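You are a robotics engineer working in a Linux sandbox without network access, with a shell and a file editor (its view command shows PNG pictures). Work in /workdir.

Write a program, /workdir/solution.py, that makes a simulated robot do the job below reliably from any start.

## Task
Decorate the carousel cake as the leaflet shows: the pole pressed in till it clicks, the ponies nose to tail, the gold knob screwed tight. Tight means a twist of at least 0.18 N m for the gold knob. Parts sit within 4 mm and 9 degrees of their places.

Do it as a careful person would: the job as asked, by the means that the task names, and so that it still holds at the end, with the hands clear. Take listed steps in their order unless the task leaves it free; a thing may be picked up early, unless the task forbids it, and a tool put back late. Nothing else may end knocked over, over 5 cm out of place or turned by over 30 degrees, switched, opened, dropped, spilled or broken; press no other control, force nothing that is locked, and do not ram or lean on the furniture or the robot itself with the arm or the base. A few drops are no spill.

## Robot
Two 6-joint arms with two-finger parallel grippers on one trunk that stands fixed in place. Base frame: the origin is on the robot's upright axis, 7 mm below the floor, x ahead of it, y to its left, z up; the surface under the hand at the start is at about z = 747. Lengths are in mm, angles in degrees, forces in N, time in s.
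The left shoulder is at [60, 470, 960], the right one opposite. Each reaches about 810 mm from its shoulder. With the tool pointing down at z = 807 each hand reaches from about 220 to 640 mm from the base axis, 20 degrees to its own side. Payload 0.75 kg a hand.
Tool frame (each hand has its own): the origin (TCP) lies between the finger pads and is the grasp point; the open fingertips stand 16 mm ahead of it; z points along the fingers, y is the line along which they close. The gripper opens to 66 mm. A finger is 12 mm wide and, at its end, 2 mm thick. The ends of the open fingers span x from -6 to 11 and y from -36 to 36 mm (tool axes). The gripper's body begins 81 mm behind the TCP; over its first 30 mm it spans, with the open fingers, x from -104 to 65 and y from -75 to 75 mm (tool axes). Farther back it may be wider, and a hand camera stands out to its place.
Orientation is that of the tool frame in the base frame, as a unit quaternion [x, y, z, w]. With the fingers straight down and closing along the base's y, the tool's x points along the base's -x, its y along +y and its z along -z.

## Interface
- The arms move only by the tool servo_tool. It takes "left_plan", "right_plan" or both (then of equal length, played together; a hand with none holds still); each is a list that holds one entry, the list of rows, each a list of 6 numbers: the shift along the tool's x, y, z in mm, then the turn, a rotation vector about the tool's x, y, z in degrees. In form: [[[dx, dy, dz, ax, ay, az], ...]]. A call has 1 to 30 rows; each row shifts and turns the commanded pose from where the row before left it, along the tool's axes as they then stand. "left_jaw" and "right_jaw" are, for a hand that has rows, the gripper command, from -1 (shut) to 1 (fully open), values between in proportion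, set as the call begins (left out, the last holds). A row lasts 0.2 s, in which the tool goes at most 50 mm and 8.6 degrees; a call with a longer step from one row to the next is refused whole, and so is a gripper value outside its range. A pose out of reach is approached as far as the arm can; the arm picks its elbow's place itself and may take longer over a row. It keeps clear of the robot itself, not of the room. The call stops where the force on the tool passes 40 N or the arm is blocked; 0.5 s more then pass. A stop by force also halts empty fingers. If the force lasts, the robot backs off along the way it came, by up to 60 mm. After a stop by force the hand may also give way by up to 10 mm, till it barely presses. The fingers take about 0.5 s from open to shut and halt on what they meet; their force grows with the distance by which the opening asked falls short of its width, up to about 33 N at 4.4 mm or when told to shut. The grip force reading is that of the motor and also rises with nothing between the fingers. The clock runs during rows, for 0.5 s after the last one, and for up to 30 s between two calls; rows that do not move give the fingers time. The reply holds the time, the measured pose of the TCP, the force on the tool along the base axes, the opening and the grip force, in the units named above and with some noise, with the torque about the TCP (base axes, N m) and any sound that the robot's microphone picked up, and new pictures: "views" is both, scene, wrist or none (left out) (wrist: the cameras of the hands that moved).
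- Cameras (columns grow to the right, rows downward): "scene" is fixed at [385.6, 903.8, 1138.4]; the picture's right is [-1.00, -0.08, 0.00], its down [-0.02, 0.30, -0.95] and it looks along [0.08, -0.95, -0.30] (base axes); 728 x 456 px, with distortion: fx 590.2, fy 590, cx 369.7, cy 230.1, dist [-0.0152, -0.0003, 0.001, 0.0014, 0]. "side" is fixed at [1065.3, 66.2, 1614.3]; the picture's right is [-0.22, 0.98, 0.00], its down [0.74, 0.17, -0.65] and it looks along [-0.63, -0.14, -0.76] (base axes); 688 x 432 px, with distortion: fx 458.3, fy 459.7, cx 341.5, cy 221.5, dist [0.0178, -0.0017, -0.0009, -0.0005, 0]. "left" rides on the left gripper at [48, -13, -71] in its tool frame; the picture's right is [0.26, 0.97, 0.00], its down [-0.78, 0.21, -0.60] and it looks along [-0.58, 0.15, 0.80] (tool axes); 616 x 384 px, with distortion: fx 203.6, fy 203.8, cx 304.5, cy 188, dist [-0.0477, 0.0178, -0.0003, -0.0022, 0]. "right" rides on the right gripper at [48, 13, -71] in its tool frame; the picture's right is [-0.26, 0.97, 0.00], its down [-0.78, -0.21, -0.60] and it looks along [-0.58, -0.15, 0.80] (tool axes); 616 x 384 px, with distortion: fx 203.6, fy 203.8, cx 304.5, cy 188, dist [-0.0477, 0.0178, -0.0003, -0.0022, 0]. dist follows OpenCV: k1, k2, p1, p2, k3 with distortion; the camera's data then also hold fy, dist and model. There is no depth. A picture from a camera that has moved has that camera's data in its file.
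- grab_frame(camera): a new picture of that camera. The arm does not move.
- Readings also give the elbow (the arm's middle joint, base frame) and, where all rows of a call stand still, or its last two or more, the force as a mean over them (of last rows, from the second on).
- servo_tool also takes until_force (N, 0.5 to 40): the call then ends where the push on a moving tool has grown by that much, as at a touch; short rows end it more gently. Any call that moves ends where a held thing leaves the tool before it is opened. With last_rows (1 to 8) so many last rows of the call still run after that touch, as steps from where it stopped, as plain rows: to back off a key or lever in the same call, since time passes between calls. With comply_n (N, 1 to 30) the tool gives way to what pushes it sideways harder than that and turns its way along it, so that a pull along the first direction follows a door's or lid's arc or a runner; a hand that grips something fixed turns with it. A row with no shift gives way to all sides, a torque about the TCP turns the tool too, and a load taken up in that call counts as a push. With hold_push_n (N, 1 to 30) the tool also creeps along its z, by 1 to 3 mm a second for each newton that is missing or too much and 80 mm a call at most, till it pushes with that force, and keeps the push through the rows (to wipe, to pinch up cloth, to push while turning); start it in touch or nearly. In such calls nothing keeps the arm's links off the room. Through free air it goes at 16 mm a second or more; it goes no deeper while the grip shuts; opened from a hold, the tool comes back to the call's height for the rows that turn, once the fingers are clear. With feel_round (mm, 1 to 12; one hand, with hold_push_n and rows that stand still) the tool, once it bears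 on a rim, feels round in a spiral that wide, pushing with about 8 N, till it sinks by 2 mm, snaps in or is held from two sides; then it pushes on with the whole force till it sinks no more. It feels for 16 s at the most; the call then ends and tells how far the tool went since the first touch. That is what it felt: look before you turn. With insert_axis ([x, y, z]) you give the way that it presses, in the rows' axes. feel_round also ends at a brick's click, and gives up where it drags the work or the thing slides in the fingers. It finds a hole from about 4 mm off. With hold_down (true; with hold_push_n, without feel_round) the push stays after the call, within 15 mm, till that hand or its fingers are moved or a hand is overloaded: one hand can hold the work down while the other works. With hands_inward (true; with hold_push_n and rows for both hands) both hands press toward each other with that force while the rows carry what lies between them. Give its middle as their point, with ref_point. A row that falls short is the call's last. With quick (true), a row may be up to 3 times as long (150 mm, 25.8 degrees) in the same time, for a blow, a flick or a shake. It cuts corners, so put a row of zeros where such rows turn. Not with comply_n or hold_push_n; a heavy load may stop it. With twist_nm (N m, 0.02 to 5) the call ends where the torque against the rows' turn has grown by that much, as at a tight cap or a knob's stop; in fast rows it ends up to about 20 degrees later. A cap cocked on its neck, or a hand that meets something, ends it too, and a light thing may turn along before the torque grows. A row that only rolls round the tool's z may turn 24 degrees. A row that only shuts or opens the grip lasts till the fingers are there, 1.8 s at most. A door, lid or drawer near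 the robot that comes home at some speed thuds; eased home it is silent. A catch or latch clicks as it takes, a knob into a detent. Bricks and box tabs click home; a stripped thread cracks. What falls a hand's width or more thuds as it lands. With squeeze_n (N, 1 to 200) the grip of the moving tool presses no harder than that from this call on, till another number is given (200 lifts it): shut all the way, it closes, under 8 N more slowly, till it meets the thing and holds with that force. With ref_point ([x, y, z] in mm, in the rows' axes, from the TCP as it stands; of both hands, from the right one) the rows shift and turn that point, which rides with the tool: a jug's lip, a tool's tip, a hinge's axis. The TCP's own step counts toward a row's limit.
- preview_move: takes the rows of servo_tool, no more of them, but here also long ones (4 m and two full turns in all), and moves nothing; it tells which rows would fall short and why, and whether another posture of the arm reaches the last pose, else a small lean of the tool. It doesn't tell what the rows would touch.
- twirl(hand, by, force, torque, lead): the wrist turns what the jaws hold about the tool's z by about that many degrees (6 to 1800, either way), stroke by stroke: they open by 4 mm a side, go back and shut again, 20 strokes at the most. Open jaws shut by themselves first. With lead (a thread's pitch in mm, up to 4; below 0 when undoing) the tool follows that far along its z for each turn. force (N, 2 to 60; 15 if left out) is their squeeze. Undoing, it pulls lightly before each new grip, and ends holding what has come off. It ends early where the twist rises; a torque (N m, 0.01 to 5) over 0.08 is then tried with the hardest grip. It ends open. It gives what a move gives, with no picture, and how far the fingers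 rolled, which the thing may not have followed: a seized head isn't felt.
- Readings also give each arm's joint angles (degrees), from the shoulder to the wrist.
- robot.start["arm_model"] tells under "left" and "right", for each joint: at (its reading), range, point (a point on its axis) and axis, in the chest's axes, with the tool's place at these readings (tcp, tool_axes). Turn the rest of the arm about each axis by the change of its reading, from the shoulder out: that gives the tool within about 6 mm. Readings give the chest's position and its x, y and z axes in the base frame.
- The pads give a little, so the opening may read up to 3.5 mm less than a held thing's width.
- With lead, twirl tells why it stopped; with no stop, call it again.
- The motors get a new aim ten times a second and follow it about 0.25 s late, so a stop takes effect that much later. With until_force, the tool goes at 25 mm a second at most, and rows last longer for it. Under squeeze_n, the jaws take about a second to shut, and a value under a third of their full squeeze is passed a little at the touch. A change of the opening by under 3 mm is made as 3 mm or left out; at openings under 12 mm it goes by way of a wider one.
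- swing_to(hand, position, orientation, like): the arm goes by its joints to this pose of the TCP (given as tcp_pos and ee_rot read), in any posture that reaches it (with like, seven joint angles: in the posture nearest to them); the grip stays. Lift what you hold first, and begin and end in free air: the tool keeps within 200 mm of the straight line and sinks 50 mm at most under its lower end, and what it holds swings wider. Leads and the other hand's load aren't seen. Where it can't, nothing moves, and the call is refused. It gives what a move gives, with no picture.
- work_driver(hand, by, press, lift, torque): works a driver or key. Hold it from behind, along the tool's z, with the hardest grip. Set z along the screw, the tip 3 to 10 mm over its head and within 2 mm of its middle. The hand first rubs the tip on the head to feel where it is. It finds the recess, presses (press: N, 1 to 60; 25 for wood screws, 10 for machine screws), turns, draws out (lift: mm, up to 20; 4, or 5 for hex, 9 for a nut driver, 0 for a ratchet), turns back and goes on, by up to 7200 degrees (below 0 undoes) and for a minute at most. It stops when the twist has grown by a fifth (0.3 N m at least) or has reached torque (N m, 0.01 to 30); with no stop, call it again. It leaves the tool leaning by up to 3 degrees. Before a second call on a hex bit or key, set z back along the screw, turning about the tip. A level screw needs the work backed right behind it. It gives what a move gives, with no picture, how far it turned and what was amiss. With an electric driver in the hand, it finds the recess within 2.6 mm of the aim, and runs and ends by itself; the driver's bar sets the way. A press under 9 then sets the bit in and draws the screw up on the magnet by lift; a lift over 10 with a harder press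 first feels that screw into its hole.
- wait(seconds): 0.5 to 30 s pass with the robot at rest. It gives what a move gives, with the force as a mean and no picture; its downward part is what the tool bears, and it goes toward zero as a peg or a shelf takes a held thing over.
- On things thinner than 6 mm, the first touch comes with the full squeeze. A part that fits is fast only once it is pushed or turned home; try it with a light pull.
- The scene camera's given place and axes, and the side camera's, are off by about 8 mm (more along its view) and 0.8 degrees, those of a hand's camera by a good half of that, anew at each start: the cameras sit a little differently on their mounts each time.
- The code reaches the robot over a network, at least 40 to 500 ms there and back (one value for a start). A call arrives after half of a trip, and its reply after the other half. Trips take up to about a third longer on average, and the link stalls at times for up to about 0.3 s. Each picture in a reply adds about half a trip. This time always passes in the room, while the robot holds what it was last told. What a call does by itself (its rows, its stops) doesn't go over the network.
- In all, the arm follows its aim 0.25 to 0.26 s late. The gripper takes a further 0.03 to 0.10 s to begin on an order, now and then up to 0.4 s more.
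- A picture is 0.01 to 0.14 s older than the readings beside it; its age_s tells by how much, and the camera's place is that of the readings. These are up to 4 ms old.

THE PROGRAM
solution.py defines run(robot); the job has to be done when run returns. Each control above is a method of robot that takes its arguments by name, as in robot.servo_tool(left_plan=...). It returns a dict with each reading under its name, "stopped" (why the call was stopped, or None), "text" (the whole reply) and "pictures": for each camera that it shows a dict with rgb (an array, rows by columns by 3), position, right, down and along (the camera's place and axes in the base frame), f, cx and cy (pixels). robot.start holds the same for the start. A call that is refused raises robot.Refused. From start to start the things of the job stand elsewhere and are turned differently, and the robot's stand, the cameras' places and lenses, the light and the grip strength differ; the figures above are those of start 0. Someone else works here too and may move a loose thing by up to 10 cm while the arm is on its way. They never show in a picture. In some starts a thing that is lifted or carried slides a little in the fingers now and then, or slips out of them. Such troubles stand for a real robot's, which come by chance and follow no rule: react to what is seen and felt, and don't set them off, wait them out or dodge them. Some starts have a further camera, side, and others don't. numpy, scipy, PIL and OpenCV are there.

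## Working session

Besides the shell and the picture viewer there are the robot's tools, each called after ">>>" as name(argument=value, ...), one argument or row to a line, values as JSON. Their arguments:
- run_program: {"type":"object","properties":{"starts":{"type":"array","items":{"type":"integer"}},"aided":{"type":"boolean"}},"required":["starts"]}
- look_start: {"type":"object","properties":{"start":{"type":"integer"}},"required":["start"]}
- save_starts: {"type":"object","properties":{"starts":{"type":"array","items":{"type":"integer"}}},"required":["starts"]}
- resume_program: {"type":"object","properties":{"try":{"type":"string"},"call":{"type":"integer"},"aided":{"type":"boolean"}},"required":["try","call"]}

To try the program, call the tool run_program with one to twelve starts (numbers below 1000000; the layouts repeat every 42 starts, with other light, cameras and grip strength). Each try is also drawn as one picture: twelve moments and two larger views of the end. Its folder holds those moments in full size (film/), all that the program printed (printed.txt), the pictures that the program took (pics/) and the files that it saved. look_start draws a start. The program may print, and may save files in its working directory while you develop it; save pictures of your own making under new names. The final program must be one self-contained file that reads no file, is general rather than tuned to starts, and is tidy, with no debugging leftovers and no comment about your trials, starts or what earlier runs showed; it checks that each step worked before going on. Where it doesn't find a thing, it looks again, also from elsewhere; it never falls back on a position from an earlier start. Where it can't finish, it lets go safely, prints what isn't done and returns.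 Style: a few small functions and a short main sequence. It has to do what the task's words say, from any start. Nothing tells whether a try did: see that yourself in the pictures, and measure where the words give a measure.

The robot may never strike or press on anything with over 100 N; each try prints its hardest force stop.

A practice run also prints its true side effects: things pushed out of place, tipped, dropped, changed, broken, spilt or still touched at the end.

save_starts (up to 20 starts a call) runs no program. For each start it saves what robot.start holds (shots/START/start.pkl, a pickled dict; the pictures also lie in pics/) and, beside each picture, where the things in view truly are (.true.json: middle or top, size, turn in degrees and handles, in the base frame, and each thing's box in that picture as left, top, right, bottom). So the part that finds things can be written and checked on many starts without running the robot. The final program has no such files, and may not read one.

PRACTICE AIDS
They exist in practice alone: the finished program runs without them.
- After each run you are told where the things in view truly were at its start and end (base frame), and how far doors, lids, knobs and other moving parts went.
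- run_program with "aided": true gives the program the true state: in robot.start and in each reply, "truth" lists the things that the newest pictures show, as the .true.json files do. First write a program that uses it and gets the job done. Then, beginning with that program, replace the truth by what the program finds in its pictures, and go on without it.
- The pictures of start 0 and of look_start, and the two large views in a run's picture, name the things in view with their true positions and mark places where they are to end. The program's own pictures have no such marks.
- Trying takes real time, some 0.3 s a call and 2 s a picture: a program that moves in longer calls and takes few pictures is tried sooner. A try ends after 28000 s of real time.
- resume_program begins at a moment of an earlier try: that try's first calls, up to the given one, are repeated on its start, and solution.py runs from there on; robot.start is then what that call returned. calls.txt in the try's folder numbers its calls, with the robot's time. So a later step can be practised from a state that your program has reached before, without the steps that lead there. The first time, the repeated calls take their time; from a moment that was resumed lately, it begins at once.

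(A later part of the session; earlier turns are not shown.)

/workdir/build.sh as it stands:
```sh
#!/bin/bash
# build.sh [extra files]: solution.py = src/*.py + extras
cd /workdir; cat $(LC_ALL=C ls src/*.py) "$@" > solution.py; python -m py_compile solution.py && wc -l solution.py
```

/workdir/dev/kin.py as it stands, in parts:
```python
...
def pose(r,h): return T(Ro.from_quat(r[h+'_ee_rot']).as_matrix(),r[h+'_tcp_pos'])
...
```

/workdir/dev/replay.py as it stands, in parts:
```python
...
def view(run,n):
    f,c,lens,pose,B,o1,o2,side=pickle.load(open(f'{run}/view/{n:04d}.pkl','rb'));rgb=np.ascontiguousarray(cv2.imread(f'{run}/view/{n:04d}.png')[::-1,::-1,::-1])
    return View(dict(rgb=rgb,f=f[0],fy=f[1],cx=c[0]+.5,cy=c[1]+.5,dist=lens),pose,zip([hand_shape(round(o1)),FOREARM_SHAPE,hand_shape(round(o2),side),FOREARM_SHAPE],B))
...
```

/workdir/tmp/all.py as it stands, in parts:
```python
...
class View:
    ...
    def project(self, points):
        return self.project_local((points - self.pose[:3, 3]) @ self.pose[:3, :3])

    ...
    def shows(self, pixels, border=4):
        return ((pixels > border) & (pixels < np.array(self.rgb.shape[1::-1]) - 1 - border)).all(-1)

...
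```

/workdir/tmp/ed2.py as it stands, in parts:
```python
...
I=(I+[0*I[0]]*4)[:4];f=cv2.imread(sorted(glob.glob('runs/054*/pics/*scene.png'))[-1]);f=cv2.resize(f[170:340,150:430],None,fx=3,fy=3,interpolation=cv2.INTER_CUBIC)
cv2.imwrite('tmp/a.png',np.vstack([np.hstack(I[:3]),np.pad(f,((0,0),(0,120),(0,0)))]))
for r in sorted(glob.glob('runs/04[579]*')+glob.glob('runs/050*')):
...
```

```bash
cd /workdir && cat src/f_scene.py; sed -n 1,114p src/b_shapes.py
```

```text
# ---------------------------------------------------------------- finding the things

GRID = 4.0
CLEARLY_SEEN, FAINTLY_SEEN = 0.58, 0.3
REDNESS = np.array([0, 1, -1])
WORK_AREA = (170, -820), (960, 680)


@dataclass(eq=False)
class Thing:
    kind: Kind
    pose: np.ndarray
    base: "Thing" = None    # what it stands in or on
    height: float = 0.0     # at which its foot rests there
    lost: bool = False
    done: bool = False

    @property
    def place(self):
        return self.pose[:3, 3]

    def is_at(self, pose):
        """Whether it stands there, however it is turned. A thing that goes in deep is centred by its place."""
        error = inv(pose) @ self.pose
        return norm(error[:3, 3]) < (7 if self.kind.depth > 5 else 3.5) and tilt_of(error) < 12

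    def turn_to(self, pose):
        """The least turn after which it looks as it would at that pose."""
        return wrap(yaw_of(inv(self.pose) @ pose), self.kind.period or 1)

    def pose_like(self, pose):
        """Of the poses at which it looks as it does now, the one nearest to that pose."""
        return self.pose @ turn("z", yaw_of(inv(self.pose) @ pose) - self.turn_to(pose))


class Mosaic:
    """The views laid together from above: how much each spot at a height over the table has a colour."""

    def __init__(self, views, known, table, low, high):
        self.masks, self.layers = {view: view.uncovered(known) for view in views}, {}
        self.grid = np.dstack(np.meshgrid(*map(np.arange, low, high, (GRID, GRID)), table, indexing="ij"))

    def layer(self, height, colour):
        if (height, colour) not in self.layers:
            total, count = 0.0, 0.7
            for view, mask in self.masks.items():
                pixels = view.project(self.grid + height * UP).astype(np.float32)
                tones = view.tones(pixels)
                weight = cv2.remap(mask, pixels, None, cv2.INTER_NEAREST) * (1 - likeness(tones, COLOUR["hand"]))
                total, count = total + weight * likeness(tones, colour) ** 2, count + weight
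            self.layers[height, colour] = total / count
        return self.layers[height, colour]

    def match(self, shape, pose):
        """For each spot, how much more the shape's colours show within its outline than round it."""
        points, colours = shape.top_view(pose, GRID)
        met, rise = np.isfinite(points[..., 2]), 8 * (1 + shape.radius // 100)
        distance, nearest = ndimage.distance_transform_edt(~met, return_indices=True)
        heights, colours = np.round(points[..., 2][tuple(nearest)] / rise) * rise, colours[tuple(nearest)]
        marks, halo = met & (colours != COLOUR["unknown"]), ~met & (distance < 3.5)
        kernel = (marks / marks.sum() - halo / halo.sum()).astype(np.float32)
        return sum(cv2.filter2D(self.layer(height, colour), -1, kernel * (heights == height) * (colours == colour))
                   for height, colour in set(zip(heights[marks], colours[marks])))

    def candidates(self, shape, postures, count):
        """The likeliest poses of the shape."""
        scores = np.array([self.match(shape, pose) for pose in postures])
        best = scores.max(0)
        for _ in range(count):
            i, j = np.unravel_index(best.argmax(), best.shape)
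            yield shift(*self.grid[i, j]) @ postures[scores[:, i, j].argmax()]
            best[norm(self.grid - self.grid[i, j], axis=-1) < 20] = 0

    def table_spots(self):
        """Points on the table top, well inside its edges."""
        patches = ndimage.label(ndimage.binary_opening(self.layer(0, COLOUR["table"]) > 0.4, iterations=2))[0]
        cells = np.argwhere(patches.T == np.bincount(patches[patches > 0]).argmax())
        top = cv2.fillConvexPoly(np.zeros(patches.shape, np.uint8), cv2.convexHull(cells.astype(np.int32)), 1)
        return self.grid[::3, ::3][ndimage.binary_erosion(top, iterations=8)[::3, ::3]]


def postures(kind):
    """The ways in which a thing may stand on the table, and those in which it may lie there."""
    standing = [] if kind in HOLES else [np.eye(4)]
    rolls = (90, -90)[:1 + bool(kind.period)] if kind.grips and not kind.wide else ()
    lying = [shift(z=kind.shape.size[1] / 2) @ turn("x", roll) for roll in rolls]
    step = min(30, 900 / kind.shape.radius) + 3
    return ([turn("z", yaw) @ pose for pose in standing for yaw in np.arange(0, kind.period or 1, step)],
            [turn("z", yaw) @ pose for pose in lying for yaw in np.arange(0, 360, step / 2)])


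class Scene:
    """Where the arms, the table and the things on it are."""

    def __init__(self, arms):
        self.arms, self.ground, self.table, self.spots = arms, Thing(PLINTH, np.eye(4)), 742.0, None
        self.things = [self.ground] + [Thing(kind, np.eye(4), lost=True) for kind in KIT]

    def __getitem__(self, kind):
        return next(thing for thing in self.things if thing.kind is kind)

    def on(self, base):
        return [thing for thing in self.things if thing.base is base]

    def bodies(self, *but):
        return [(thing.kind.shape, thing.pose) for thing in self.things if not thing.lost and thing not in but]

    def other(self, arm):
        return self.arms[arm is self.arms[0]]

    def cloud(self, *but):
        return np.concatenate([apply(pose, shape.cloud) for shape, pose in self.bodies(*but)])

    def look(self, arm):
        view, other = arm.snap(), self.other(arm)
        view.blockers += other.bodies(other.joints, other.opening)
        if arm.held:
            self.move(arm.held, arm.tool @ arm.grip)
        return view

    def locate(self, thing, views, spread, frame=None):
        """Correct a thing's pose from the views, if need be by a wider search. False if they do not show it."""
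        start, others, needed = thing.pose, self.bodies(thing), FAINTLY_SEEN
        for spin, scale in [(spin, 1) for spin in (0, *thing.kind.spins)] + [(0, 2.5)]:
            if scale == 1 or needed < CLEARLY_SEEN + 0.1:
                pose, seen = fit_shape(thing.kind.shape, start @ turn("z", spin), np.multiply(spread, scale), views,
                                       others, self.table, frame)
                if seen > needed:
                    self.move(thing, pose)
                    needed = seen + 0.1
        return needed > FAINTLY_SEEN

    def move(self, thing, pose):
        """Give a thing a new pose; what stands on it goes along."""
        for other in self.on(thing):
            self.move(other, pose @ inv(thing.pose) @ other.pose)
        thing.pose = pose

    def put(self, thing, base, seat):
        """Note that a thing is at this pose in the frame of its base."""
        self.move(thing, base.pose @ seat)
        thing.base, thing.height, thing.lost = base, base.height + seat[2, 3], False

    def vacant(self, thing, pose):
        middle = apply(pose, thing.kind.shape.middle)
        return all(norm(apply(other, shape.middle) - middle) > 12 for shape, other in self.bodies(thing))

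    def best_fit(self, thing, poses, spread, views):
        """The best of the fits that begin at these poses; None unless the views bear it out."""
        fits = [fit_shape(thing.kind.shape, pose, spread, views, self.bodies(thing), self.table)
                for pose in poses if self.vacant(thing, pose)]
        fits = [(pose, seen) for pose, seen in fits
                if seen > CLEARLY_SEEN and self.vacant(thing, pose) and right_tint(thing.kind, pose, views)]
        return max(fits, key=lambda fit: fit[1])[0] if fits else None

    def try_poses(self, thing, base, poses, spread, views):
        pose = self.best_fit(thing, poses, spread, views) if thing.lost else None
        if pose is not None:
            self.put(thing, base, inv(base.pose) @ pose)


def right_tint(kind, pose, views):
    """False for a pony at whose pose the views show sugar of the other colour."""
    if kind not in PONIES:
        return True
    points = apply(pose, [[(-11, 0, 41), (8, 0, 38), (11, 0, 49), (15, 0, 55)]])
    tones = np.concatenate([view.tones(view.project(points))[view.shows(view.project(points))] for view in views])
    pink = np.average(tones @ REDNESS, weights=likeness(tones, COLOUR["sugar"]) ** 2) > 0.12
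    return pink == (kind is PINK_PONY)


def search_holes(scene, thing, views):
    spread = [1.5, 1.5, 1, 2.5, 2.5, 20 * bool(thing.kind.period)]
    for kind, holes in HOLES[thing.kind].items():
        for hole in holes:
            poses = [scene[kind].pose @ upright(hole, yaw + 30) for yaw in np.arange(0, thing.kind.period or 1, 60)]
            scene.try_poses(thing, scene[kind], poses, spread, views)


def search_table(scene, thing, views):
    kind, mosaic = thing.kind, Mosaic(views, scene.bodies(), scene.table, *WORK_AREA)
    spreads = [5, 5, 8 if kind is CAKE else 1.5, 0, 0, 5 * bool(kind.period)], [5, 5, 1.5, 3, 3, 5]
    for poses, spread in zip(postures(kind), spreads):
        if thing.lost and poses:
            scene.try_poses(thing, scene.ground, mosaic.candidates(kind.shape, poses, 6), spread, views)


def presence(scene, meringue, places, views):
    """For each place on the board, the share of the sights of it that show the meringue's colour."""
    colours = [meringue.kind.shape.colours[0], COLOUR["board"], COLOUR["ring"], COLOUR["table"]]
    points, votes, count = places[:, None] + circle(4, 10, 5), 1, 2
    for view in views:
        pixels, behind = view.project(points), trace(view, scene.bodies(meringue), points.reshape(-1, 3), scene.table)[1]
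        clear = view.shows(pixels) & np.isin(behind, colours[1:]).reshape(len(places), -1)
        nearest = np.argmin([colour_misfit(view.tones(pixels), colour) for colour in colours], axis=0)
        votes, count = votes + (clear & (nearest == 0)).sum(1), count + clear.sum(1)
    return votes / count


def search_board(scene, meringue, views):
    cake, seats = scene[CAKE], np.concatenate([circle(radius, BOARD, 180) for radius in range(110, 140, 4)])
    seats = seats[KDTree(scene.cloud(cake)).query(apply(cake.pose, seats))[0] > 14]
    shares = presence(scene, meringue, apply(cake.pose, seats), views)
    if shares.max() > 0.7:
        near = norm(seats - seats[shares.argmax()], axis=1) < 20
        scene.put(meringue, cake, shift(*np.average(seats, axis=0, weights=near * shares ** 4)))


def search_cake(scene, views):
    """Find the cake, keeping its rings' numbers, and take the table's height from it."""
    cake, before = scene[CAKE], scene[CAKE].pose
    search_table(scene, cake, views)
    if not cake.lost:
        scene.move(cake, cake.pose_like(before))
        scene.table = cake.place[2]
        scene.spots = Mosaic(views, [], scene.table, *WORK_AREA).table_spots()


def search(scene, views):
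    """Look in the views for the things that are lost. Gives those that still are."""
    if scene[CAKE].lost:
        search_cake(scene, views)
    for thing in scene.things:
        if thing.lost and thing.base not in (None, scene.ground) and thing.kind not in MERINGUES:
            scene.try_poses(thing, thing.base, [thing.pose @ turn("z", spin) for spin in (0, *thing.kind.spins)],
                            [1.5, 1.5, 1, 1.2, 1.2, 4 * bool(thing.kind.period)], views)
        if thing.lost and thing.kind in HOLES:
            search_holes(scene, thing, views)
        if thing.lost and thing.kind in MERINGUES and not scene[CAKE].lost:
            search_board(scene, thing, views)
        if thing.lost and thing.kind is not CAKE:
            search_table(scene, thing, views)
    return [thing for thing in scene.things if thing.lost]


def saddle_misfit(scene, pose, views):
    """With the deck at this pose, how badly the red saddles of the ponies set on it agree with the views."""
    scene.move(scene[DECK], pose)
    bodies = scene.bodies(*[pony for pony in scene.on(scene[DECK]) if not pony.done])
    region, misfit = np.mgrid[-9:9:3, -9:10:3, 39:50:5].reshape(3, -1).T, 0
    points = np.array([apply(pose @ seat, region) for seat in PONY_SEATS])
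    for view in views:
        pixels, colours = view.project(points), trace(view, bodies, points.reshape(-1, 3), scene.table)[1]
        seen, expected = (np.sqrt((red & view.shows(pixels)).sum(1) + 1) for red in
                          (view.tones(pixels) @ REDNESS > 0.4, colours.reshape(6, -1) == COLOUR["red"]))
        misfit += (np.where(seen < expected, 1, 0.08) * (seen - expected) ** 2).sum()   # other things are red too
    return misfit


def follow_deck(scene, views):
    """See by the ponies on it whether the deck has spun on by whole sockets."""
    start = scene[DECK].pose
    spin = min(range(-180, 180, 60),
               key=lambda angle: saddle_misfit(scene, start @ turn("z", angle), views) + np.sqrt(abs(angle) / 2))
    scene.move(scene[DECK], start @ turn("z", spin))


# ---------------------------------------------------------------- shapes

# Mean and spread of each colour: log brightness, log red/green, log green/blue.
PALETTE = {
    "unknown": (4.6, 0.0, 0.0, 9, 9, 9),
    "table": (4.72, -0.36, 0.02, 0.40, 0.10, 0.07),
    "hand": (4.0, 0.0, 0.04, 0.45, 0.08, 0.10),
    "finger": (4.0, 0.0, 0.04, 0.45, 0.08, 0.10),
    "hole": (4.0, 0.1, 0.1, 0.60, 0.30, 0.30),
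    "white": (5.4, 0.0, 0.03, 0.30, 0.06, 0.07),
    "grey": (4.95, 0.02, 0.06, 0.50, 0.06, 0.08),
    "gold": (4.3, 0.2, 0.75, 0.45, 0.20, 0.25),
    "board": (4.7, 0.28, 0.82, 0.35, 0.08, 0.15),
    "cake": (4.9, 0.2, 0.45, 0.60, 0.25, 0.22),
    "ring": (5.1, 0.14, 0.38, 0.30, 0.08, 0.18),
    "wood": (4.9, 0.23, 0.42, 0.35, 0.08, 0.13),
    "yellow": (4.9, 0.12, 1.05, 0.35, 0.07, 0.25),
    "pink": (5.15, 0.33, -0.18, 0.35, 0.14, 0.08),
    "sugar": (5.35, 0.1, -0.05, 0.30, 0.18, 0.11),
    "brown": (4.35, 0.45, 0.5, 0.45, 0.15, 0.2),
    "red": (4.65, 1.05, -0.12, 0.40, 0.25, 0.12),
    "sky": (5.15, -0.27, -0.13, 0.25, 0.08, 0.05),
    "blue": (4.7, -0.55, -0.50, 0.45, 0.18, 0.15),
}
COLOUR = {name: index for index, name in enumerate(PALETTE)}
COLOUR_MEAN, COLOUR_SPREAD = np.hsplit(np.array(list(PALETTE.values()), np.float32), 2)


def circle(radius, z, sides=24, at=(0, 0), phase=0.0):
    angles = np.arange(sides) * 360 / sides + phase
    return np.c_[at[0] + radius * cos(angles), at[1] + radius * sin(angles), np.full(sides, z)]


def drum(colour, radius, low, high, top_radius=None, **how):
    return colour, circle(radius, low, **how), circle(top_radius or radius, high, **how)


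def rectangle(x0, x1, y0, y1, z):
    return np.array([[x0, y0, z], [x1, y0, z], [x1, y1, z], [x0, y1, z]], float)


def box(colour, x0, x1, y0, y1, low, high):
    return colour, rectangle(x0, x1, y0, y1, low), rectangle(x0, x1, y0, y1, high)


def plate(colour, thickness, *outline):
    """An upright plate with this outline in x and z."""
    return (colour, *(np.array([[x, side * thickness / 2, z] for x, z in outline]) for side in (-1, 1)))


class Shape:
    """Convex coloured solids, each spanned between two loops of points, with samples along their edges."""

    def __init__(self, solids, spacing=1.5):
        planes, edges, self.first_plane = [], [], []
        for colour, low, high in solids:
            count, middle = len(low), (low.mean(0) + high.mean(0)) / 2
            corners = [(low[i], low[i - 1], high[i]) for i in range(count)] + [low[:3], high[:3]]
            normals = unit(np.array([np.cross(b - a, c - a) for a, b, c in corners]))
            anchors = np.array([corner[0] for corner in corners])
            normals *= np.sign((normals * (anchors - middle)).sum(1))[:, None]
            self.first_plane.append(len(planes))
            planes += list(np.c_[normals, (normals * anchors).sum(1)])
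            for i in range(count):
                for a, b, other in ((low[i], low[i - 1], count), (high[i], high[i - 1], count + 1),
                                    (low[i], high[i], (i + 1) % count)):
                    steps = int(norm(b - a) / spacing) + 1
                    edges += [(a + (b - a) * (k + 0.5) / steps, unit(b - a), normals[i], normals[other])
                              for k in range(steps)]
        self.planes, self.sharp = np.array(planes, np.float32), np.ones(len(edges), bool)
        self.points, self.tangents, *self.faces = np.array(edges).transpose(1, 0, 2)
        self.colours = np.array([COLOUR[solid[0]] for solid in solids])
        self.corners = [np.r_[low, high] for _, low, high in solids]
        self.middle, self.size = (self.points.min(0) + self.points.max(0)) / 2, np.ptp(self.points, axis=0)
        self.radius = norm(self.points - self.middle, axis=1).max() + spacing

    def cast(self, origin, rays):
        """For each ray the distance to the first solid that it meets, and that solid's colour."""
        distance, colour = np.full(len(rays), np.inf), np.zeros(len(rays), int)
        near = norm(np.cross(self.middle - origin, rays), axis=1) < self.radius
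        if near.any():
            slope = rays[near].astype(np.float32) @ self.planes[:, :3].T + np.float32(1e-12)
            reach = (self.planes[:, 3] - self.planes[:, :3] @ origin.astype(np.float32)) / slope
            enter = np.maximum.reduceat(np.where(slope < 0, reach, 0), self.first_plane, axis=1)
            leave = np.minimum.reduceat(np.where(slope > 0, reach, np.inf), self.first_plane, axis=1)
            enter[enter > leave] = np.inf
            distance[near], colour[near] = enter.min(1), self.colours[enter.argmin(1)]
        return distance, colour

    def top_view(self, pose, step):
        """Seen from above on a grid round the pose: the points met (NaN heights beside it) and their colours."""
        size = (self.radius + norm(self.middle)) // step + 4
        grid = np.dstack(np.meshgrid(*[np.arange(-size, size + 1) * step] * 2, 0.0, indexing="ij")) + pose[:3, 3]
        eye = pose[:3, 3] + 2e4 * UP
        rays = unit(grid.reshape(-1, 3) - eye)
        distance, colour = self.cast(apply(inv(pose), eye), rays @ pose[:3, :3])
        grid[..., 2] = np.where(distance < np.inf, eye[2] + distance * rays[:, 2], np.nan).reshape(grid.shape[:2])
        return grid, colour.reshape(grid.shape[:2])

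    @cached_property
    def cloud(self):
        """Points on its edges and upper faces."""
        step = 4 + self.radius / 60
        points = np.r_[self.points, self.top_view(np.eye(4), step)[0].reshape(-1, 3)]
        points = points[np.isfinite(points[:, 2])]
        return points[np.unique(points // step, axis=0, return_index=True)[1]]

    def gaps(self, points, limit):
        """For each solid, how far at least all the points lie outside it, up to the limit."""
        points = points[(abs(points - self.middle) < self.size / 2 + limit).all(1)].astype(np.float32)
        heights = self.planes[:, :3] @ points.T - self.planes[:, 3:]
        return np.array([part.max(0).min(initial=limit) for part in np.split(heights, self.first_plane[1:])])
```

```bash
cd /workdir && ./build.sh dev/hook.py && python -c "
import numpy as np;print(np.linalg.inv(np.full((4,4),np.nan))[0])"; df -h /workdir | tail -1; du -sh runs
```

```text
1807 solution.py
[nan nan nan nan]
/dev/vda        252G   15G   67G  18% /
13G	runs
```

>>> run_program(
  starts=[103,105,106,111,112,86,108],
)

```text
start 103: the program ran to its end; ended at 1745 s after 995 calls; force stops 0; side effects: none; picture: runs/059_start103/film.png
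truly, at the start (base frame, mm): carousel ring cake middle [429.0, -101.0, 786.0], turned -92.0 degrees; carousel deck middle [529.0, 144.0, 750.0], turned -84.0 degrees; carousel barrel middle [420.0, -284.0, 777.0], turned 30.0 degrees; white sugar pony middle [542.0, -307.0, 786.0], turned -93.0 degrees; pink sugar pony middle [483.0, -382.0, 786.0], turned -93.0 degrees; white sugar pony middle [535.0, -463.0, 786.0], turned -93.0 degrees; pink sugar pony middle [538.0, -385.0, 786.0], turned -93.0 degrees; white sugar pony middle [479.0, -460.0, 786.0], turned -93.0 degrees; pink sugar pony middle [486.0, -304.0, 786.0], turned -93.0 degrees; striped canopy middle [339.0, 200.0, 759.0], turned -91.0 degrees; blue flag middle [572.0, 296.0, 773.0], turned -114.0 degrees; pink meringue middle [295.0, -516.0, 756.0], turned 71.0 degrees; yellow meringue middle [301.0, -287.0, 756.0], turned 110.0 degrees; pink meringue middle [252.0, -191.0, 756.0], turned 67.0 degrees; yellow meringue middle [418.0, -420.0, 756.0], turned -99.0 degrees; pink meringue middle [428.0, -576.0, 756.0], turned 175.0 degrees
truly, at the end (base frame, mm): carousel ring cake middle [404.0, -75.0, 786.0], turned -93.0 degrees; carousel deck middle [405.0, -75.0, 852.0], turned -163.0 degrees; carousel barrel middle [405.0, -74.0, 895.0], turned 33.0 degrees; white sugar pony middle [397.0, -131.0, 887.0], turned -12.0 degrees; pink sugar pony middle [415.0, -26.0, 887.0], turned 168.0 degrees; white sugar pony middle [368.0, -42.0, 887.0], turned -127.0 degrees; pink sugar pony middle [352.0, -96.0, 887.0], turned -73.0 degrees; white sugar pony middle [457.0, -53.0, 887.0], turned 105.0 degrees; pink sugar pony middle [446.0, -106.0, 887.0], turned 46.0 degrees; striped canopy middle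 [404.0, -74.0, 949.0], turned -57.0 degrees; blue flag middle [403.0, -90.0, 1006.0], turned -93.0 degrees; pink meringue middle [444.0, -191.0, 768.0], turned -44.0 degrees; yellow meringue middle [351.0, -185.0, 768.0], turned -111.0 degrees; pink meringue middle [288.0, -115.0, 768.0], turned -71.0 degrees; yellow meringue middle [515.0, -128.0, 768.0], turned -24.0 degrees; pink meringue middle [363.0, 41.0, 768.0], turned -152.0 degrees
Looking again: the yellow meringue is not where it should be.
Looking again: the flag stands beside its place.
The cake is decorated.

start 105: the program ran to its end; ended at 1996 s after 984 calls; force stops 0; side effects: none; picture: runs/059_start105/film.png
truly, at the start (base frame, mm): carousel ring cake middle [448.0, -73.0, 776.0], turned -91.0 degrees; carousel deck middle [533.0, 174.0, 739.0], turned -93.0 degrees; carousel barrel middle [411.0, -545.0, 767.0], turned 78.0 degrees; white sugar pony middle [534.0, -279.0, 776.0], turned -94.0 degrees; pink sugar pony middle [473.0, -353.0, 776.0], turned -94.0 degrees; white sugar pony middle [524.0, -434.0, 776.0], turned -94.0 degrees; pink sugar pony middle [529.0, -356.0, 776.0], turned -94.0 degrees; white sugar pony middle [468.0, -431.0, 776.0], turned -94.0 degrees; pink sugar pony middle [478.0, -275.0, 776.0], turned -94.0 degrees; striped canopy middle [340.0, 193.0, 749.0], turned -88.0 degrees; blue flag middle [658.0, 336.0, 762.0], turned -65.0 degrees; pink meringue middle [296.0, -244.0, 745.0], turned -83.0 degrees; yellow meringue middle [384.0, -304.0, 745.0], turned -87.0 degrees; pink meringue middle [396.0, -398.0, 745.0], turned -137.0 degrees; yellow meringue middle [685.0, -274.0, 745.0], turned -164.0 degrees; pink meringue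 middle [333.0, -326.0, 745.0], turned -111.0 degrees
truly, at the end (base frame, mm): carousel ring cake middle [419.0, -54.0, 776.0], turned -89.0 degrees; carousel deck middle [419.0, -55.0, 841.0], turned -87.0 degrees; carousel barrel middle [419.0, -54.0, 885.0], turned -1.0 degrees; white sugar pony middle [427.0, -106.0, 876.0], turned 3.0 degrees; pink sugar pony middle [410.0, 1.0, 876.0], turned -174.0 degrees; white sugar pony middle [370.0, -36.0, 876.0], turned -117.0 degrees; pink sugar pony middle [378.0, -87.0, 876.0], turned -57.0 degrees; white sugar pony middle [463.0, -19.0, 876.0], turned 126.0 degrees; pink sugar pony middle [467.0, -73.0, 876.0], turned 65.0 degrees; striped canopy middle [419.0, -54.0, 939.0], turned 138.0 degrees; blue flag middle [419.0, -69.0, 996.0], turned -87.0 degrees; pink meringue middle [307.0, -105.0, 757.0], turned 158.0 degrees; yellow meringue middle [533.0, -99.0, 757.0], turned 145.0 degrees; pink meringue middle [468.0, -167.0, 757.0], turned -158.0 degrees; yellow meringue middle [304.0, -11.0, 757.0], turned 175.0 degrees; pink meringue middle [531.0, -4.0, 757.0], turned 60.0 degrees
The cake is decorated.

start 106: the program ran to its end; ended at 1781 s after 1003 calls; force stops 0; side effects: none; picture: runs/059_start106/film.png
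truly, at the start (base frame, mm): carousel ring cake middle [489.0, -128.0, 778.0], turned -89.0 degrees; carousel deck middle [552.0, 119.0, 741.0], turned -80.0 degrees; carousel barrel middle [434.0, -485.0, 769.0], turned 117.0 degrees; white sugar pony middle [617.0, -337.0, 778.0], turned -100.0 degrees; pink sugar pony middle [548.0, -404.0, 778.0], turned -100.0 degrees; white sugar pony middle [589.0, -490.0, 778.0], turned -100.0 degrees; pink sugar pony middle [603.0, -414.0, 778.0], turned -100.0 degrees; white sugar pony middle [534.0, -480.0, 778.0], turned -100.0 degrees; pink sugar pony middle [562.0, -327.0, 778.0], turned -100.0 degrees; striped canopy middle [352.0, 168.0, 751.0], turned -86.0 degrees; blue flag middle [570.0, 253.0, 764.0], turned -86.0 degrees; pink meringue middle [352.0, -406.0, 747.0], turned 88.0 degrees; yellow meringue middle [325.0, -304.0, 747.0], turned -17.0 degrees; pink meringue middle [460.0, -328.0, 747.0], turned 18.0 degrees; yellow meringue middle [389.0, -310.0, 747.0], turned 61.0 degrees; pink meringue middle [270.0, -509.0, 747.0], turned -47.0 degrees
truly, at the end (base frame, mm): carousel ring cake middle [462.0, -102.0, 778.0], turned -90.0 degrees; carousel deck middle [462.0, -102.0, 843.0], turned -143.0 degrees; carousel barrel middle [462.0, -101.0, 887.0], turned 47.0 degrees; white sugar pony middle [474.0, -157.0, 879.0], turned 6.0 degrees; pink sugar pony middle [454.0, -53.0, 879.0], turned -171.0 degrees; white sugar pony middle [408.0, -84.0, 879.0], turned -110.0 degrees; pink sugar pony middle [423.0, -137.0, 879.0], turned -53.0 degrees; white sugar pony middle [509.0, -69.0, 879.0], turned 120.0 degrees; pink sugar pony middle [515.0, -118.0, 879.0], turned 68.0 degrees; striped canopy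 middle [461.0, -101.0, 941.0], turned 137.0 degrees; blue flag middle [463.0, -116.0, 998.0], turned -88.0 degrees; pink meringue middle [575.0, -55.0, 759.0], turned 169.0 degrees; yellow meringue middle [414.0, -215.0, 759.0], turned -83.0 degrees; pink meringue middle [348.0, -148.0, 759.0], turned -179.0 degrees; yellow meringue middle [575.0, -149.0, 759.0], turned -46.0 degrees; pink meringue middle [508.0, -215.0, 759.0], turned 172.0 degrees
The cake is decorated.

start 111: the program ran to its end; ended at 1793 s after 1010 calls; force stops 0; side effects: none; picture: runs/059_start111/film.png
truly, at the start (base frame, mm): carousel ring cake middle [500.0, -103.0, 783.0], turned -89.0 degrees; carousel deck middle [570.0, 146.0, 746.0], turned -83.0 degrees; carousel barrel middle [353.0, -608.0, 774.0], turned 33.0 degrees; white sugar pony middle [549.0, -306.0, 783.0], turned -91.0 degrees; pink sugar pony middle [493.0, -384.0, 783.0], turned -91.0 degrees; white sugar pony middle [548.0, -462.0, 783.0], turned -91.0 degrees; pink sugar pony middle [548.0, -384.0, 783.0], turned -91.0 degrees; white sugar pony middle [492.0, -462.0, 783.0], turned -91.0 degrees; pink sugar pony middle [493.0, -306.0, 783.0], turned -91.0 degrees; striped canopy middle [346.0, 188.0, 756.0], turned -65.0 degrees; blue flag middle [631.0, 291.0, 769.0], turned -88.0 degrees; pink meringue middle [265.0, -429.0, 752.0], turned -102.0 degrees; yellow meringue middle [437.0, -362.0, 752.0], turned -134.0 degrees; pink meringue middle [660.0, -508.0, 752.0], turned 76.0 degrees; yellow meringue middle [428.0, -505.0, 752.0], turned -24.0 degrees; pink meringue middle [404.0, -554.0, 752.0], turned -136.0 degrees
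truly, at the end (base frame, mm): carousel ring cake middle [468.0, -85.0, 783.0], turned -92.0 degrees; carousel deck middle [468.0, -85.0, 848.0], turned -143.0 degrees; carousel barrel middle [468.0, -85.0, 892.0], turned -47.0 degrees; white sugar pony middle [476.0, -144.0, 884.0], turned 5.0 degrees; pink sugar pony middle [457.0, -35.0, 883.0], turned -175.0 degrees; white sugar pony middle [423.0, -66.0, 884.0], turned -110.0 degrees; pink sugar pony middle [426.0, -123.0, 883.0], turned -54.0 degrees; white sugar pony middle [510.0, -48.0, 883.0], turned 122.0 degrees; pink sugar pony middle [521.0, -103.0, 884.0], turned 66.0 degrees; striped canopy middle [468.0, -85.0, 946.0], turned 2.0 degrees; blue flag middle [467.0, -100.0, 1003.0], turned -94.0 degrees; pink meringue middle [353.0, -129.0, 764.0], turned 32.0 degrees; yellow meringue middle [580.0, -136.0, 764.0], turned 51.0 degrees; pink meringue middle [425.0, 29.0, 764.0], turned -68.0 degrees; yellow meringue middle [518.0, 27.0, 764.0], turned -9.0 degrees; pink meringue middle [510.0, -200.0, 764.0], turned 103.0 degrees
The cake is decorated.

start 112: the program ran to its end; ended at 2274 s after 1111 calls; force stops 0; side effects: none; picture: runs/059_start112/film.png
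truly, at the start (base frame, mm): carousel ring cake middle [525.0, -13.0, 778.0], turned -92.0 degrees; carousel deck middle [603.0, 234.0, 742.0], turned -80.0 degrees; carousel barrel middle [484.0, -489.0, 769.0], turned -6.0 degrees; white sugar pony middle [616.0, -223.0, 778.0], turned -86.0 degrees; pink sugar pony middle [566.0, -305.0, 778.0], turned -86.0 degrees; white sugar pony middle [627.0, -379.0, 778.0], turned -86.0 degrees; pink sugar pony middle [622.0, -301.0, 778.0], turned -86.0 degrees; white sugar pony middle [571.0, -383.0, 778.0], turned -86.0 degrees; pink sugar pony middle [560.0, -227.0, 778.0], turned -86.0 degrees; striped canopy middle [414.0, 248.0, 752.0], turned -86.0 degrees; blue flag middle [584.0, 369.0, 765.0], turned -86.0 degrees; pink meringue middle [697.0, -152.0, 748.0], turned 28.0 degrees; yellow meringue middle [542.0, -468.0, 748.0], turned -161.0 degrees; pink meringue middle [367.0, -230.0, 748.0], turned 71.0 degrees; yellow meringue middle [342.0, -166.0, 748.0], turned 12.0 degrees; pink meringue middle [433.0, -237.0, 748.0], turned -118.0 degrees
truly, at the end (base frame, mm): carousel ring cake middle [492.0, 5.0, 778.0], turned -95.0 degrees; carousel deck middle [493.0, 5.0, 844.0], turned -160.0 degrees; carousel barrel middle [493.0, 5.0, 888.0], turned -98.0 degrees; white sugar pony middle [489.0, -47.0, 879.0], turned -8.0 degrees; pink sugar pony middle [497.0, 61.0, 879.0], turned 171.0 degrees; white sugar pony middle [454.0, 36.0, 879.0], turned -130.0 degrees; pink sugar pony middle [442.0, -19.0, 879.0], turned -69.0 degrees; white sugar pony middle [544.0, 29.0, 879.0], turned 109.0 degrees; pink sugar pony middle [539.0, -27.0, 879.0], turned 49.0 degrees; striped canopy middle [493.0, 5.0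, 941.0], turned 128.0 degrees; blue flag middle [491.0, -10.0, 999.0], turned -96.0 degrees; pink meringue middle [529.0, -111.0, 760.0], turned 80.0 degrees; yellow meringue middle [383.0, 62.0, 760.0], turned 89.0 degrees; pink meringue middle [379.0, -36.0, 758.0], turned 31.0 degrees; yellow meringue middle [437.0, -103.0, 760.0], turned -82.0 degrees; pink meringue middle [609.0, 43.0, 760.0], turned 92.0 degrees
The cake is decorated.

start 86: the program ran to its end; ended at 1677 s after 911 calls; force stops 0; side effects: none; picture: runs/059_start86/film.png
truly, at the start (base frame, mm): carousel ring cake middle [473.0, -195.0, 779.0], turned -96.0 degrees; carousel deck middle [583.0, 57.0, 742.0], turned -83.0 degrees; carousel barrel middle [594.0, -609.0, 770.0], turned -31.0 degrees; white sugar pony middle [520.0, -405.0, 779.0], turned -92.0 degrees; pink sugar pony middle [461.0, -480.0, 779.0], turned -92.0 degrees; white sugar pony middle [514.0, -560.0, 779.0], turned -92.0 degrees; pink sugar pony middle [517.0, -482.0, 779.0], turned -92.0 degrees; white sugar pony middle [458.0, -558.0, 779.0], turned -92.0 degrees; pink sugar pony middle [464.0, -402.0, 779.0], turned -92.0 degrees; striped canopy middle [380.0, 114.0, 752.0], turned -81.0 degrees; blue flag middle [579.0, 192.0, 766.0], turned -113.0 degrees; pink meringue middle [294.0, -380.0, 748.0], turned -116.0 degrees; yellow meringue middle [288.0, -90.0, 748.0], turned 157.0 degrees; pink meringue middle [436.0, -684.0, 748.0], turned -103.0 degrees; yellow meringue middle [346.0, -403.0, 748.0], turned 100.0 degrees; pink meringue middle [490.0, -687.0, 748.0], turned 95.0 degrees
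truly, at the end (base frame, mm): carousel ring cake middle [456.0, -163.0, 779.0], turned -97.0 degrees; carousel deck middle [457.0, -163.0, 845.0], turned -167.0 degrees; carousel barrel middle [457.0, -162.0, 888.0], turned -22.0 degrees; white sugar pony middle [445.0, -218.0, 880.0], turned -15.0 degrees; pink sugar pony middle [468.0, -107.0, 880.0], turned 167.0 degrees; white sugar pony middle [414.0, -125.0, 880.0], turned -136.0 degrees; pink sugar pony middle [408.0, -179.0, 880.0], turned -77.0 degrees; white sugar pony middle [506.0, -146.0, 880.0], turned 107.0 degrees; pink sugar pony middle [496.0, -197.0, 880.0], turned 42.0 degrees; striped canopy middle [457.0, -163.0, 942.0], turned -143.0 degrees; blue flag middle [455.0, -177.0, 999.0], turned -94.0 degrees; pink meringue middle [338.0, -196.0, 760.0], turned 3.0 degrees; yellow meringue middle [395.0, -270.0, 760.0], turned 69.0 degrees; pink meringue middle [488.0, -281.0, 760.0], turned 136.0 degrees; yellow meringue middle [563.0, -223.0, 760.0], turned -13.0 degrees; pink meringue middle [423.0, -44.0, 760.0], turned 8.0 degrees
The cake is decorated.

start 108: the program ran to its end; ended at 2054 s after 1203 calls; force stops 0; side effects: none; picture: runs/059_start108/film.png
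truly, at the start (base frame, mm): carousel ring cake middle [503.0, 16.0, 783.0], turned -94.0 degrees; carousel deck middle [637.0, 260.0, 746.0], turned -94.0 degrees; carousel barrel middle [400.0, -378.0, 774.0], turned 107.0 degrees; white sugar pony middle [601.0, -210.0, 783.0], turned -106.0 degrees; pink sugar pony middle [526.0, -269.0, 783.0], turned -106.0 degrees; white sugar pony middle [558.0, -360.0, 783.0], turned -106.0 degrees; pink sugar pony middle [580.0, -285.0, 783.0], turned -106.0 degrees; white sugar pony middle [504.0, -344.0, 783.0], turned -106.0 degrees; pink sugar pony middle [547.0, -194.0, 783.0], turned -106.0 degrees; striped canopy middle [417.0, 277.0, 756.0], turned -101.0 degrees; blue flag middle [694.0, 423.0, 770.0], turned -70.0 degrees; pink meringue middle [389.0, -174.0, 752.0], turned 2.0 degrees; yellow meringue middle [293.0, -382.0, 752.0], turned -5.0 degrees; pink meringue middle [448.0, -291.0, 752.0], turned 168.0 degrees; yellow meringue middle [445.0, -208.0, 752.0], turned 71.0 degrees; pink meringue middle [407.0, -260.0, 752.0], turned 105.0 degrees
truly, at the end (base frame, mm): carousel ring cake middle [471.0, -6.0, 783.0], turned -95.0 degrees; carousel deck middle [472.0, -6.0, 849.0], turned -156.0 degrees; carousel barrel middle [472.0, -6.0, 892.0], turned -144.0 degrees; white sugar pony middle [471.0, -58.0, 884.0], turned -7.0 degrees; pink sugar pony middle [476.0, 43.0, 884.0], turned 176.0 degrees; white sugar pony middle [427.0, 20.0, 884.0], turned -125.0 degrees; pink sugar pony middle [520.0, -35.0, 884.0], turned 54.0 degrees; white sugar pony middle [520.0, 21.0, 884.0], turned 114.0 degrees; pink sugar pony middle [427.0, -31.0, 884.0], turned -66.0 degrees; striped canopy middle [472.0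, -6.0, 946.0], turned 84.0 degrees; blue flag middle [470.0, -21.0, 1003.0], turned -96.0 degrees; pink meringue middle [354.0, -44.0, 764.0], turned -148.0 degrees; yellow meringue middle [579.0, -62.0, 764.0], turned 22.0 degrees; pink meringue middle [433.0, 111.0, 764.0], turned 44.0 degrees; yellow meringue middle [416.0, -115.0, 764.0], turned 171.0 degrees; pink meringue middle [508.0, -122.0, 764.0], turned 66.0 degrees
Looking again: the left arm stopped in row 4 (left hand): the held thing left the tool; the commanded pose is now the measured one.
The cake is decorated.
```

```bash
cd /workdir && ls runs/059_start112 | grep -v state_ ; ls runs/059_start112/film | head -30; ls runs/059_start112/view | tail -22; ./lg 059_start112 0 99999 | grep -E "PLAN|DONE|CAKE|TROUB" | head -50
```

```text
calls.txt
film
film.png
fit
log.txt
pics
printed.txt
solution.py
truth_end.pkl
view
00_0s.png
01_55s.png
02_125s.png
03_214s.png
04_354s.png
05_550s.png
06_765s.png
07_1051s.png
08_1306s.png
09_1606s.png
10_1881s.png
11_2274s.png
1089.pkl
1089.png
1092.pkl
1092.png
1094.pkl
1094.png
1096.pkl
1096.png
1098.pkl
1098.png
1100.pkl
1100.png
1102.pkl
1102.png
1104.pkl
1104.png
1106.pkl
1106.png
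1108.pkl
1108.png
1110.pkl
1110.png
[44] PLAN pink meringue 2 cost 4.2 right lean 21 h 12 from [363. -229. 734.] to cake [406. -55. 745.] turn -145
[67] DONE pink meringue [0.3 0.2 0.3 0.1 -0.1 -142.5]
[67] PLAN yellow meringue 2 cost 4.2 right lean 21 h 12 from [338. -165. 734.] to cake [469. -125. 745.] turn -100
[86] DONE yellow meringue [-0.5 0.3 0.3 0.3 -0.1 -97.5]
[149] CAKE at [347.1 -21.7 732.0]
[149] PLAN pink meringue 2 cost 159.3 right lean 14 h 12 from [429. -236. 734.] to cake [463. 19. 744.] turn -41
[149] PLAN pink meringue 7 cost 14.0 right lean 42 h 13 from [429. -236. 734.] to robot's plinth [566. -4. 733.] turn -82
[172] PLAN pink meringue 2 cost 9.0 left lean 42 h 13 from [565. -5. 733.] to cake [463. 19. 744.] turn -63
[172] PLAN pink meringue 7 cost 9.0 left lean 42 h 13 from [565. -5. 733.] to cake [463. 19. 744.] turn -63
[192] DONE pink meringue [0.2 0.5 -0.2 0.2 -0.8 -142.5]
[192] PLAN yellow meringue 2 cost 5.3 right lean 28 h 12 from [402. -364. 734.] to cake [458. -75. 745.] turn 5
[213] DONE yellow meringue [-0.3 -0.4 0.1 0.7 0.4 7.5]
[213] PLAN yellow meringue 2 cost 230.1 right lean 35 h 12 from [497. -362. 734.] to cake [400. 88. 745.] turn 72
[213] PLAN yellow meringue 7 cost 11.5 right lean 42 h 13 from [497. -362. 734.] to robot's plinth [566. -4. 733.] turn 97
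[243] PLAN yellow meringue 2 cost 6.5 left lean 42 h 13 from [565. -4. 733.] to cake [400. 88. 745.] turn -63
[260] DONE yellow meringue [0.6 0.9 -0.1 -0.0 0.8 37.5]
[260] PLAN pink meringue 2 cost 8.8 right lean 42 h 13 from [692. -152. 734.] to cake [388. -138. 745.] turn 72
[260] PLAN pink meringue 7 cost 8.8 right lean 42 h 13 from [692. -152. 734.] to cake [388. -138. 745.] turn 72
[286] DONE pink meringue [-0.6 -0.7 0.2 0.6 0.0 75.]
[351] CAKE at [491.1 4.7 732.7]
[351] PLAN pink meringue 2 cost 356.4 right lean 49 h 13 from [753. -300. 734.] to cake [455. 122. 745.] turn 25
[351] PLAN pink meringue 5 cost 49.2 right lean 49 h 13 from [753. -300. 734.] to robot's plinth [314. -4. 733.] turn 67
[380] PLAN pink meringue 2 cost 4.3 left lean 21 h 12 from [314. -6. 733.] to cake [455. 122. 745.] turn -35
[404] DONE pink meringue [0.0 -0.2 0.0 -0.5 -0.1 37.5]
[404] PLAN yellow meringue 2 cost 6.6 right lean 35 h 12 from [537. -467. 734.] to cake [383. 61. 745.] turn -110
[428] DONE yellow meringue [0.3 0.2 -0.0 0.1 -0.2 -105.]
[470] PLAN pole 2 cost 3.4 left lean 49 h 44 from [522. 378. 741.] to cake [491. 5. 801.] turn 81
[504] DONE pole [-0.0 -0. 0.8 -0.1 0.3 120.]
[504] PLAN deck 2 cost 4.0 left lean 28 h 13 from [601. 234. 732.] to pole [489. 6. 834.] turn -45
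[547] DONE deck [1.2 -0.0 1.4 0.1 0.3 0.0]
[547] PLAN barrel 2 cost 2.8 right lean 35 h 57 from [480. -489. 733.] to pole [489. 6. 849.] turn -57
[576] DONE barrel [-0.5 -0.4 1.1 1.6 -0.1 -52.5]
[576] PLAN white pony 2 cost 13.0 right lean 14 h 70 from [566. -379. 738.] to rack [566. -379. 738.] turn 90
[576] PLAN white pony 5 cost 5.5 right lean 21 h 70 from [566. -379. 738.] to deck [437. 9. 841.] turn -54
[600] PLAN white pony 2 cost 2.8 left lean 28 h 71 from [433. 11. 839.] to deck [523. 49. 838.] turn -75
[628] DONE white pony [1.0 -0.3 0.4 0.6 0.8 0.8]
[628] PLAN pink pony 2 cost 3.0 right lean 35 h 71 from [561. -301. 738.] to deck [470. 56. 838.] turn -73
[650] DONE pink pony [0.6 0.0 0.0 -0.2 1.9 -0.7]
[650] PLAN pink pony 2 cost 5.0 right lean 7 h 70 from [556. -224. 738.] to rack [556. -224. 738.] turn 52
[665] PLAN pink pony 2 cost 2.9 right lean 35 h 71 from [554. -223. 738.] to deck [543. -2. 839.] turn 115
[689] DONE pink pony [1.5 0.1 0.6 0.0 4.0 0.2]
[689] PLAN white pony 2 cost 2.7 right lean 21 h 70 from [618. -377. 738.] to deck [436. 15. 839.] turn -12
[712] DONE white pony [0.8 -0.7 -0.2 -0.3 1.1 -1.6]
[712] PLAN white pony 2 cost 2.9 right lean 28 h 71 from [610. -221. 737.] to deck [511. -44. 839.] turn 109
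[738] DONE white pony [0.2 0.3 1.1 -2.1 5.5 0.3]
[738] PLAN pink pony 2 cost 2.8 right lean 21 h 70 from [614. -299. 738.] to deck [456. -37. 839.] turn 49
[762] DONE pink pony [1.4 -0.6 0.3 2.4 5.1 0.2]
[762] PLAN canopy 2 cost 2.8 left lean 35 h 31 from [411. 248. 733.] to pole [489. 5. 923.] turn -113
[792] DONE canopy [0.1 -0.0 1.3 -0.2 0.3 -134.9]
[792] PLAN knob 2 cost 3.5 left lean 28 h 10 from [359. 456. 732.] to canopy [490. 6. 964.] turn -147
```

View /workdir/runs/059_start112/film.png

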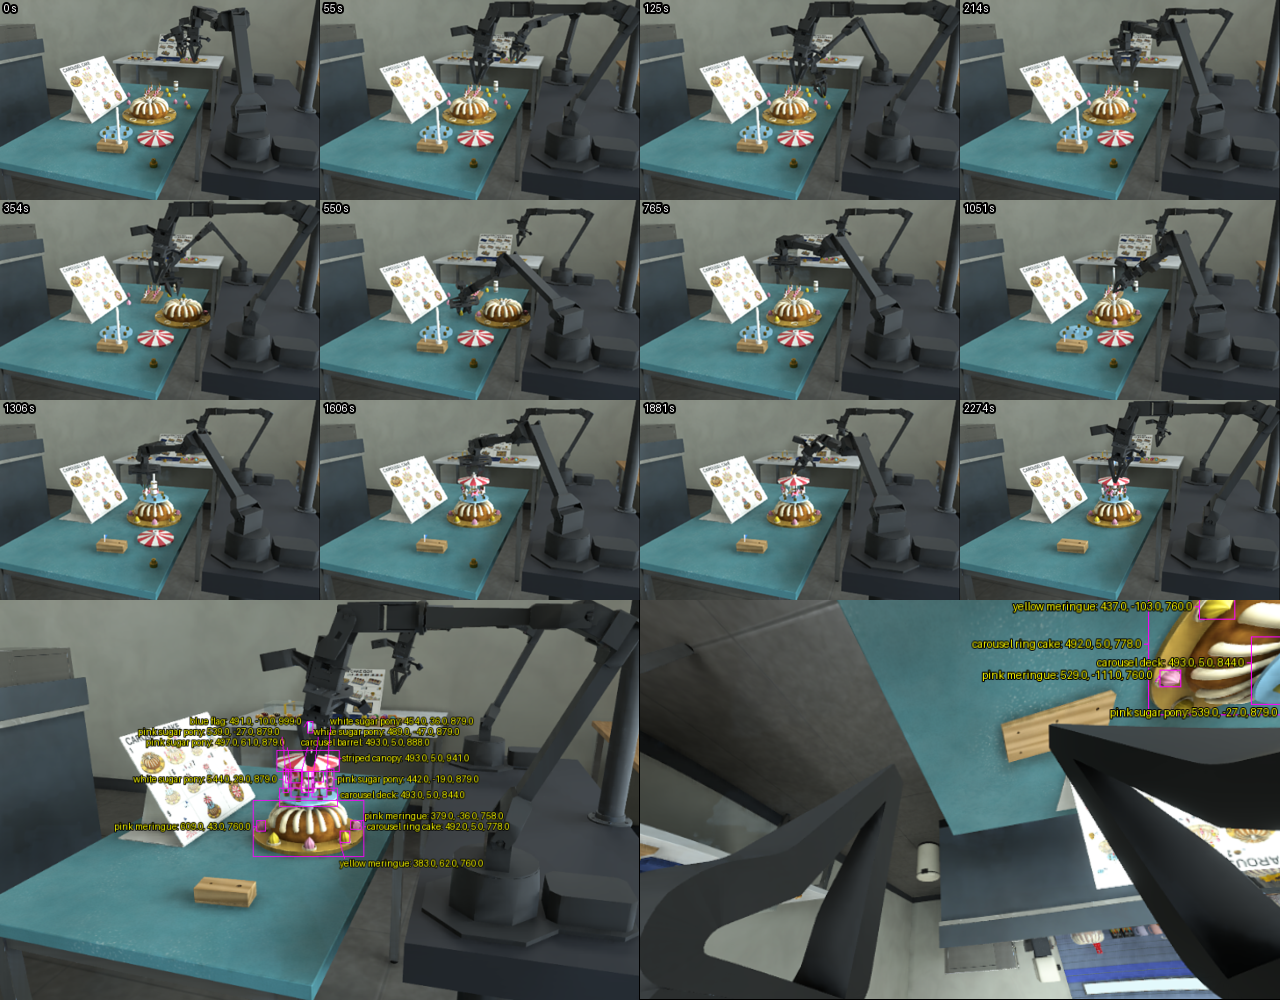

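```bash
cd /workdir && cat dev/replay.py; cat > tmp/crop.py <<'E'
import sys,glob,os
sys.path.insert(0,'/workdir')
from dev.replay import *
run=sys.argv[1];p=np.array(eval(sys.argv[2]),float);a,b=map(int,sys.argv[3].split('-'));half=float(sys.argv[4]) if len(sys.argv)>4 else 30
ims=[]
for f in sorted(glob.glob(f'runs/{run}/view/*.png')):
    n=int(os.path.basename(f)[:4])
    if a<=n<=b:
        v=view(run,n);px=v.project(p[None])
        if v.shows(px)[0]:
            d=norm(v.pose[:3,3]-p);h=half*204/d;k=80/h;c=px[0]
            im=cv2.warpAffine(np.ascontiguousarray(v.rgb[...,::-1]),np.array([[-k,0,80+k*c[0]],[0,-k,80+k*c[1]]]),(160,160),flags=cv2.INTER_CUBIC)
            cv2.putText(im,str(n),(3,14),0,.45,(0,255,255));ims.append(im)
ims=ims[:24];ims+=[ims[0]*0]*(-len(ims)%6)
cv2.imwrite('tmp/a.png',np.vstack([np.hstack(ims[i:i+6]) for i in range(0,len(ims),6)]))
E
python tmp/crop.py 059_start112 "(378,-36,757)" 351-480
```

```text
import sys,os;sys.path.insert(0,'/workdir')
from dev.lib import *
import dev.lib as L
KINDS={k.name:k for k in vars(L).values() if isinstance(k,Kind)}
def rundir(r): return glob.glob(f'/workdir/runs/{r}')[0]
def view(run,n):
    f,c,lens,pose,B,o1,o2,side=pickle.load(open(f'{run}/view/{n:04d}.pkl','rb'));rgb=np.ascontiguousarray(cv2.imread(f'{run}/view/{n:04d}.png')[::-1,::-1,::-1])
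    return View(dict(rgb=rgb,f=f[0],fy=f[1],cx=c[0]+.5,cy=c[1]+.5,dist=lens),pose,zip([hand_shape(round(o1)),FOREARM_SHAPE,hand_shape(round(o2),side),FOREARM_SHAPE],B))
src=open('/workdir/dev/hook.py').read();exec(src[src.index('def overlay'):src.index('def _locate')])
class R_: pass
r_=R_();r_.start=pickle.load(open('/workdir/shots/0/start.pkl','rb'))
def state(run,n):
    f=max((f for f in glob.glob(run+'/state_*.pkl') if int(f.split('_')[-1][:-4])<=n),key=lambda f:int(f.split('_')[-1][:-4]));D=pickle.load(open(f,'rb'))
    S=Scene([Arm(r_,'left',1),Arm(r_,'right',-1)]);S.table=D['table'];vars(S).update(D['extra']);T=S.things=[Thing(KINDS[n],p) for n,p,_ in D['things']];S.ground=T[0]
    for t,(_,_,b),d,h in zip(T,D['things'],D['done'],D.get('height',[t.place[2] for t in T])): t.base=None if b is None else T[b];t.done=d;t.height=h
    for a,x in zip(S.arms,D['arms']): a.faults,a.tips,a.command,a.mount,h,a.grip=x;a.reading=a.command
    return S
def at_fit(run,n,k=0):
    S=state(run,n);snap,i,V,spread,frame,S.table=pickle.load(open(sorted(glob.glob(f'{run}/fit/{n:04d}_????.pkl'))[k],'rb'))
    for t,(_,p) in zip(S.things,snap): t.pose=p
    return S,S.things[i],[view(run,v) for v in V],spread,frameTraceback (most recent call last):
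  File "/workdir/tmp/crop.py", line 9, in <module>
    v=view(run,n);px=v.project(p[None])
  File "/workdir/dev/replay.py", line 7, in view
    f,c,lens,pose,B,o1,o2,side=pickle.load(open(f'{run}/view/{n:04d}.pkl','rb'));rgb=np.ascontiguousarray(cv2.imread(f'{run}/view/{n:04d}.png')[::-1,::-1,::-1])
                                           ~~~~^^^^^^^^^^^^^^^^^^^^^^^^^^^^^^^^
FileNotFoundError: [Errno 2] No such file or directory: '059_start112/view/0351.pkl'
```

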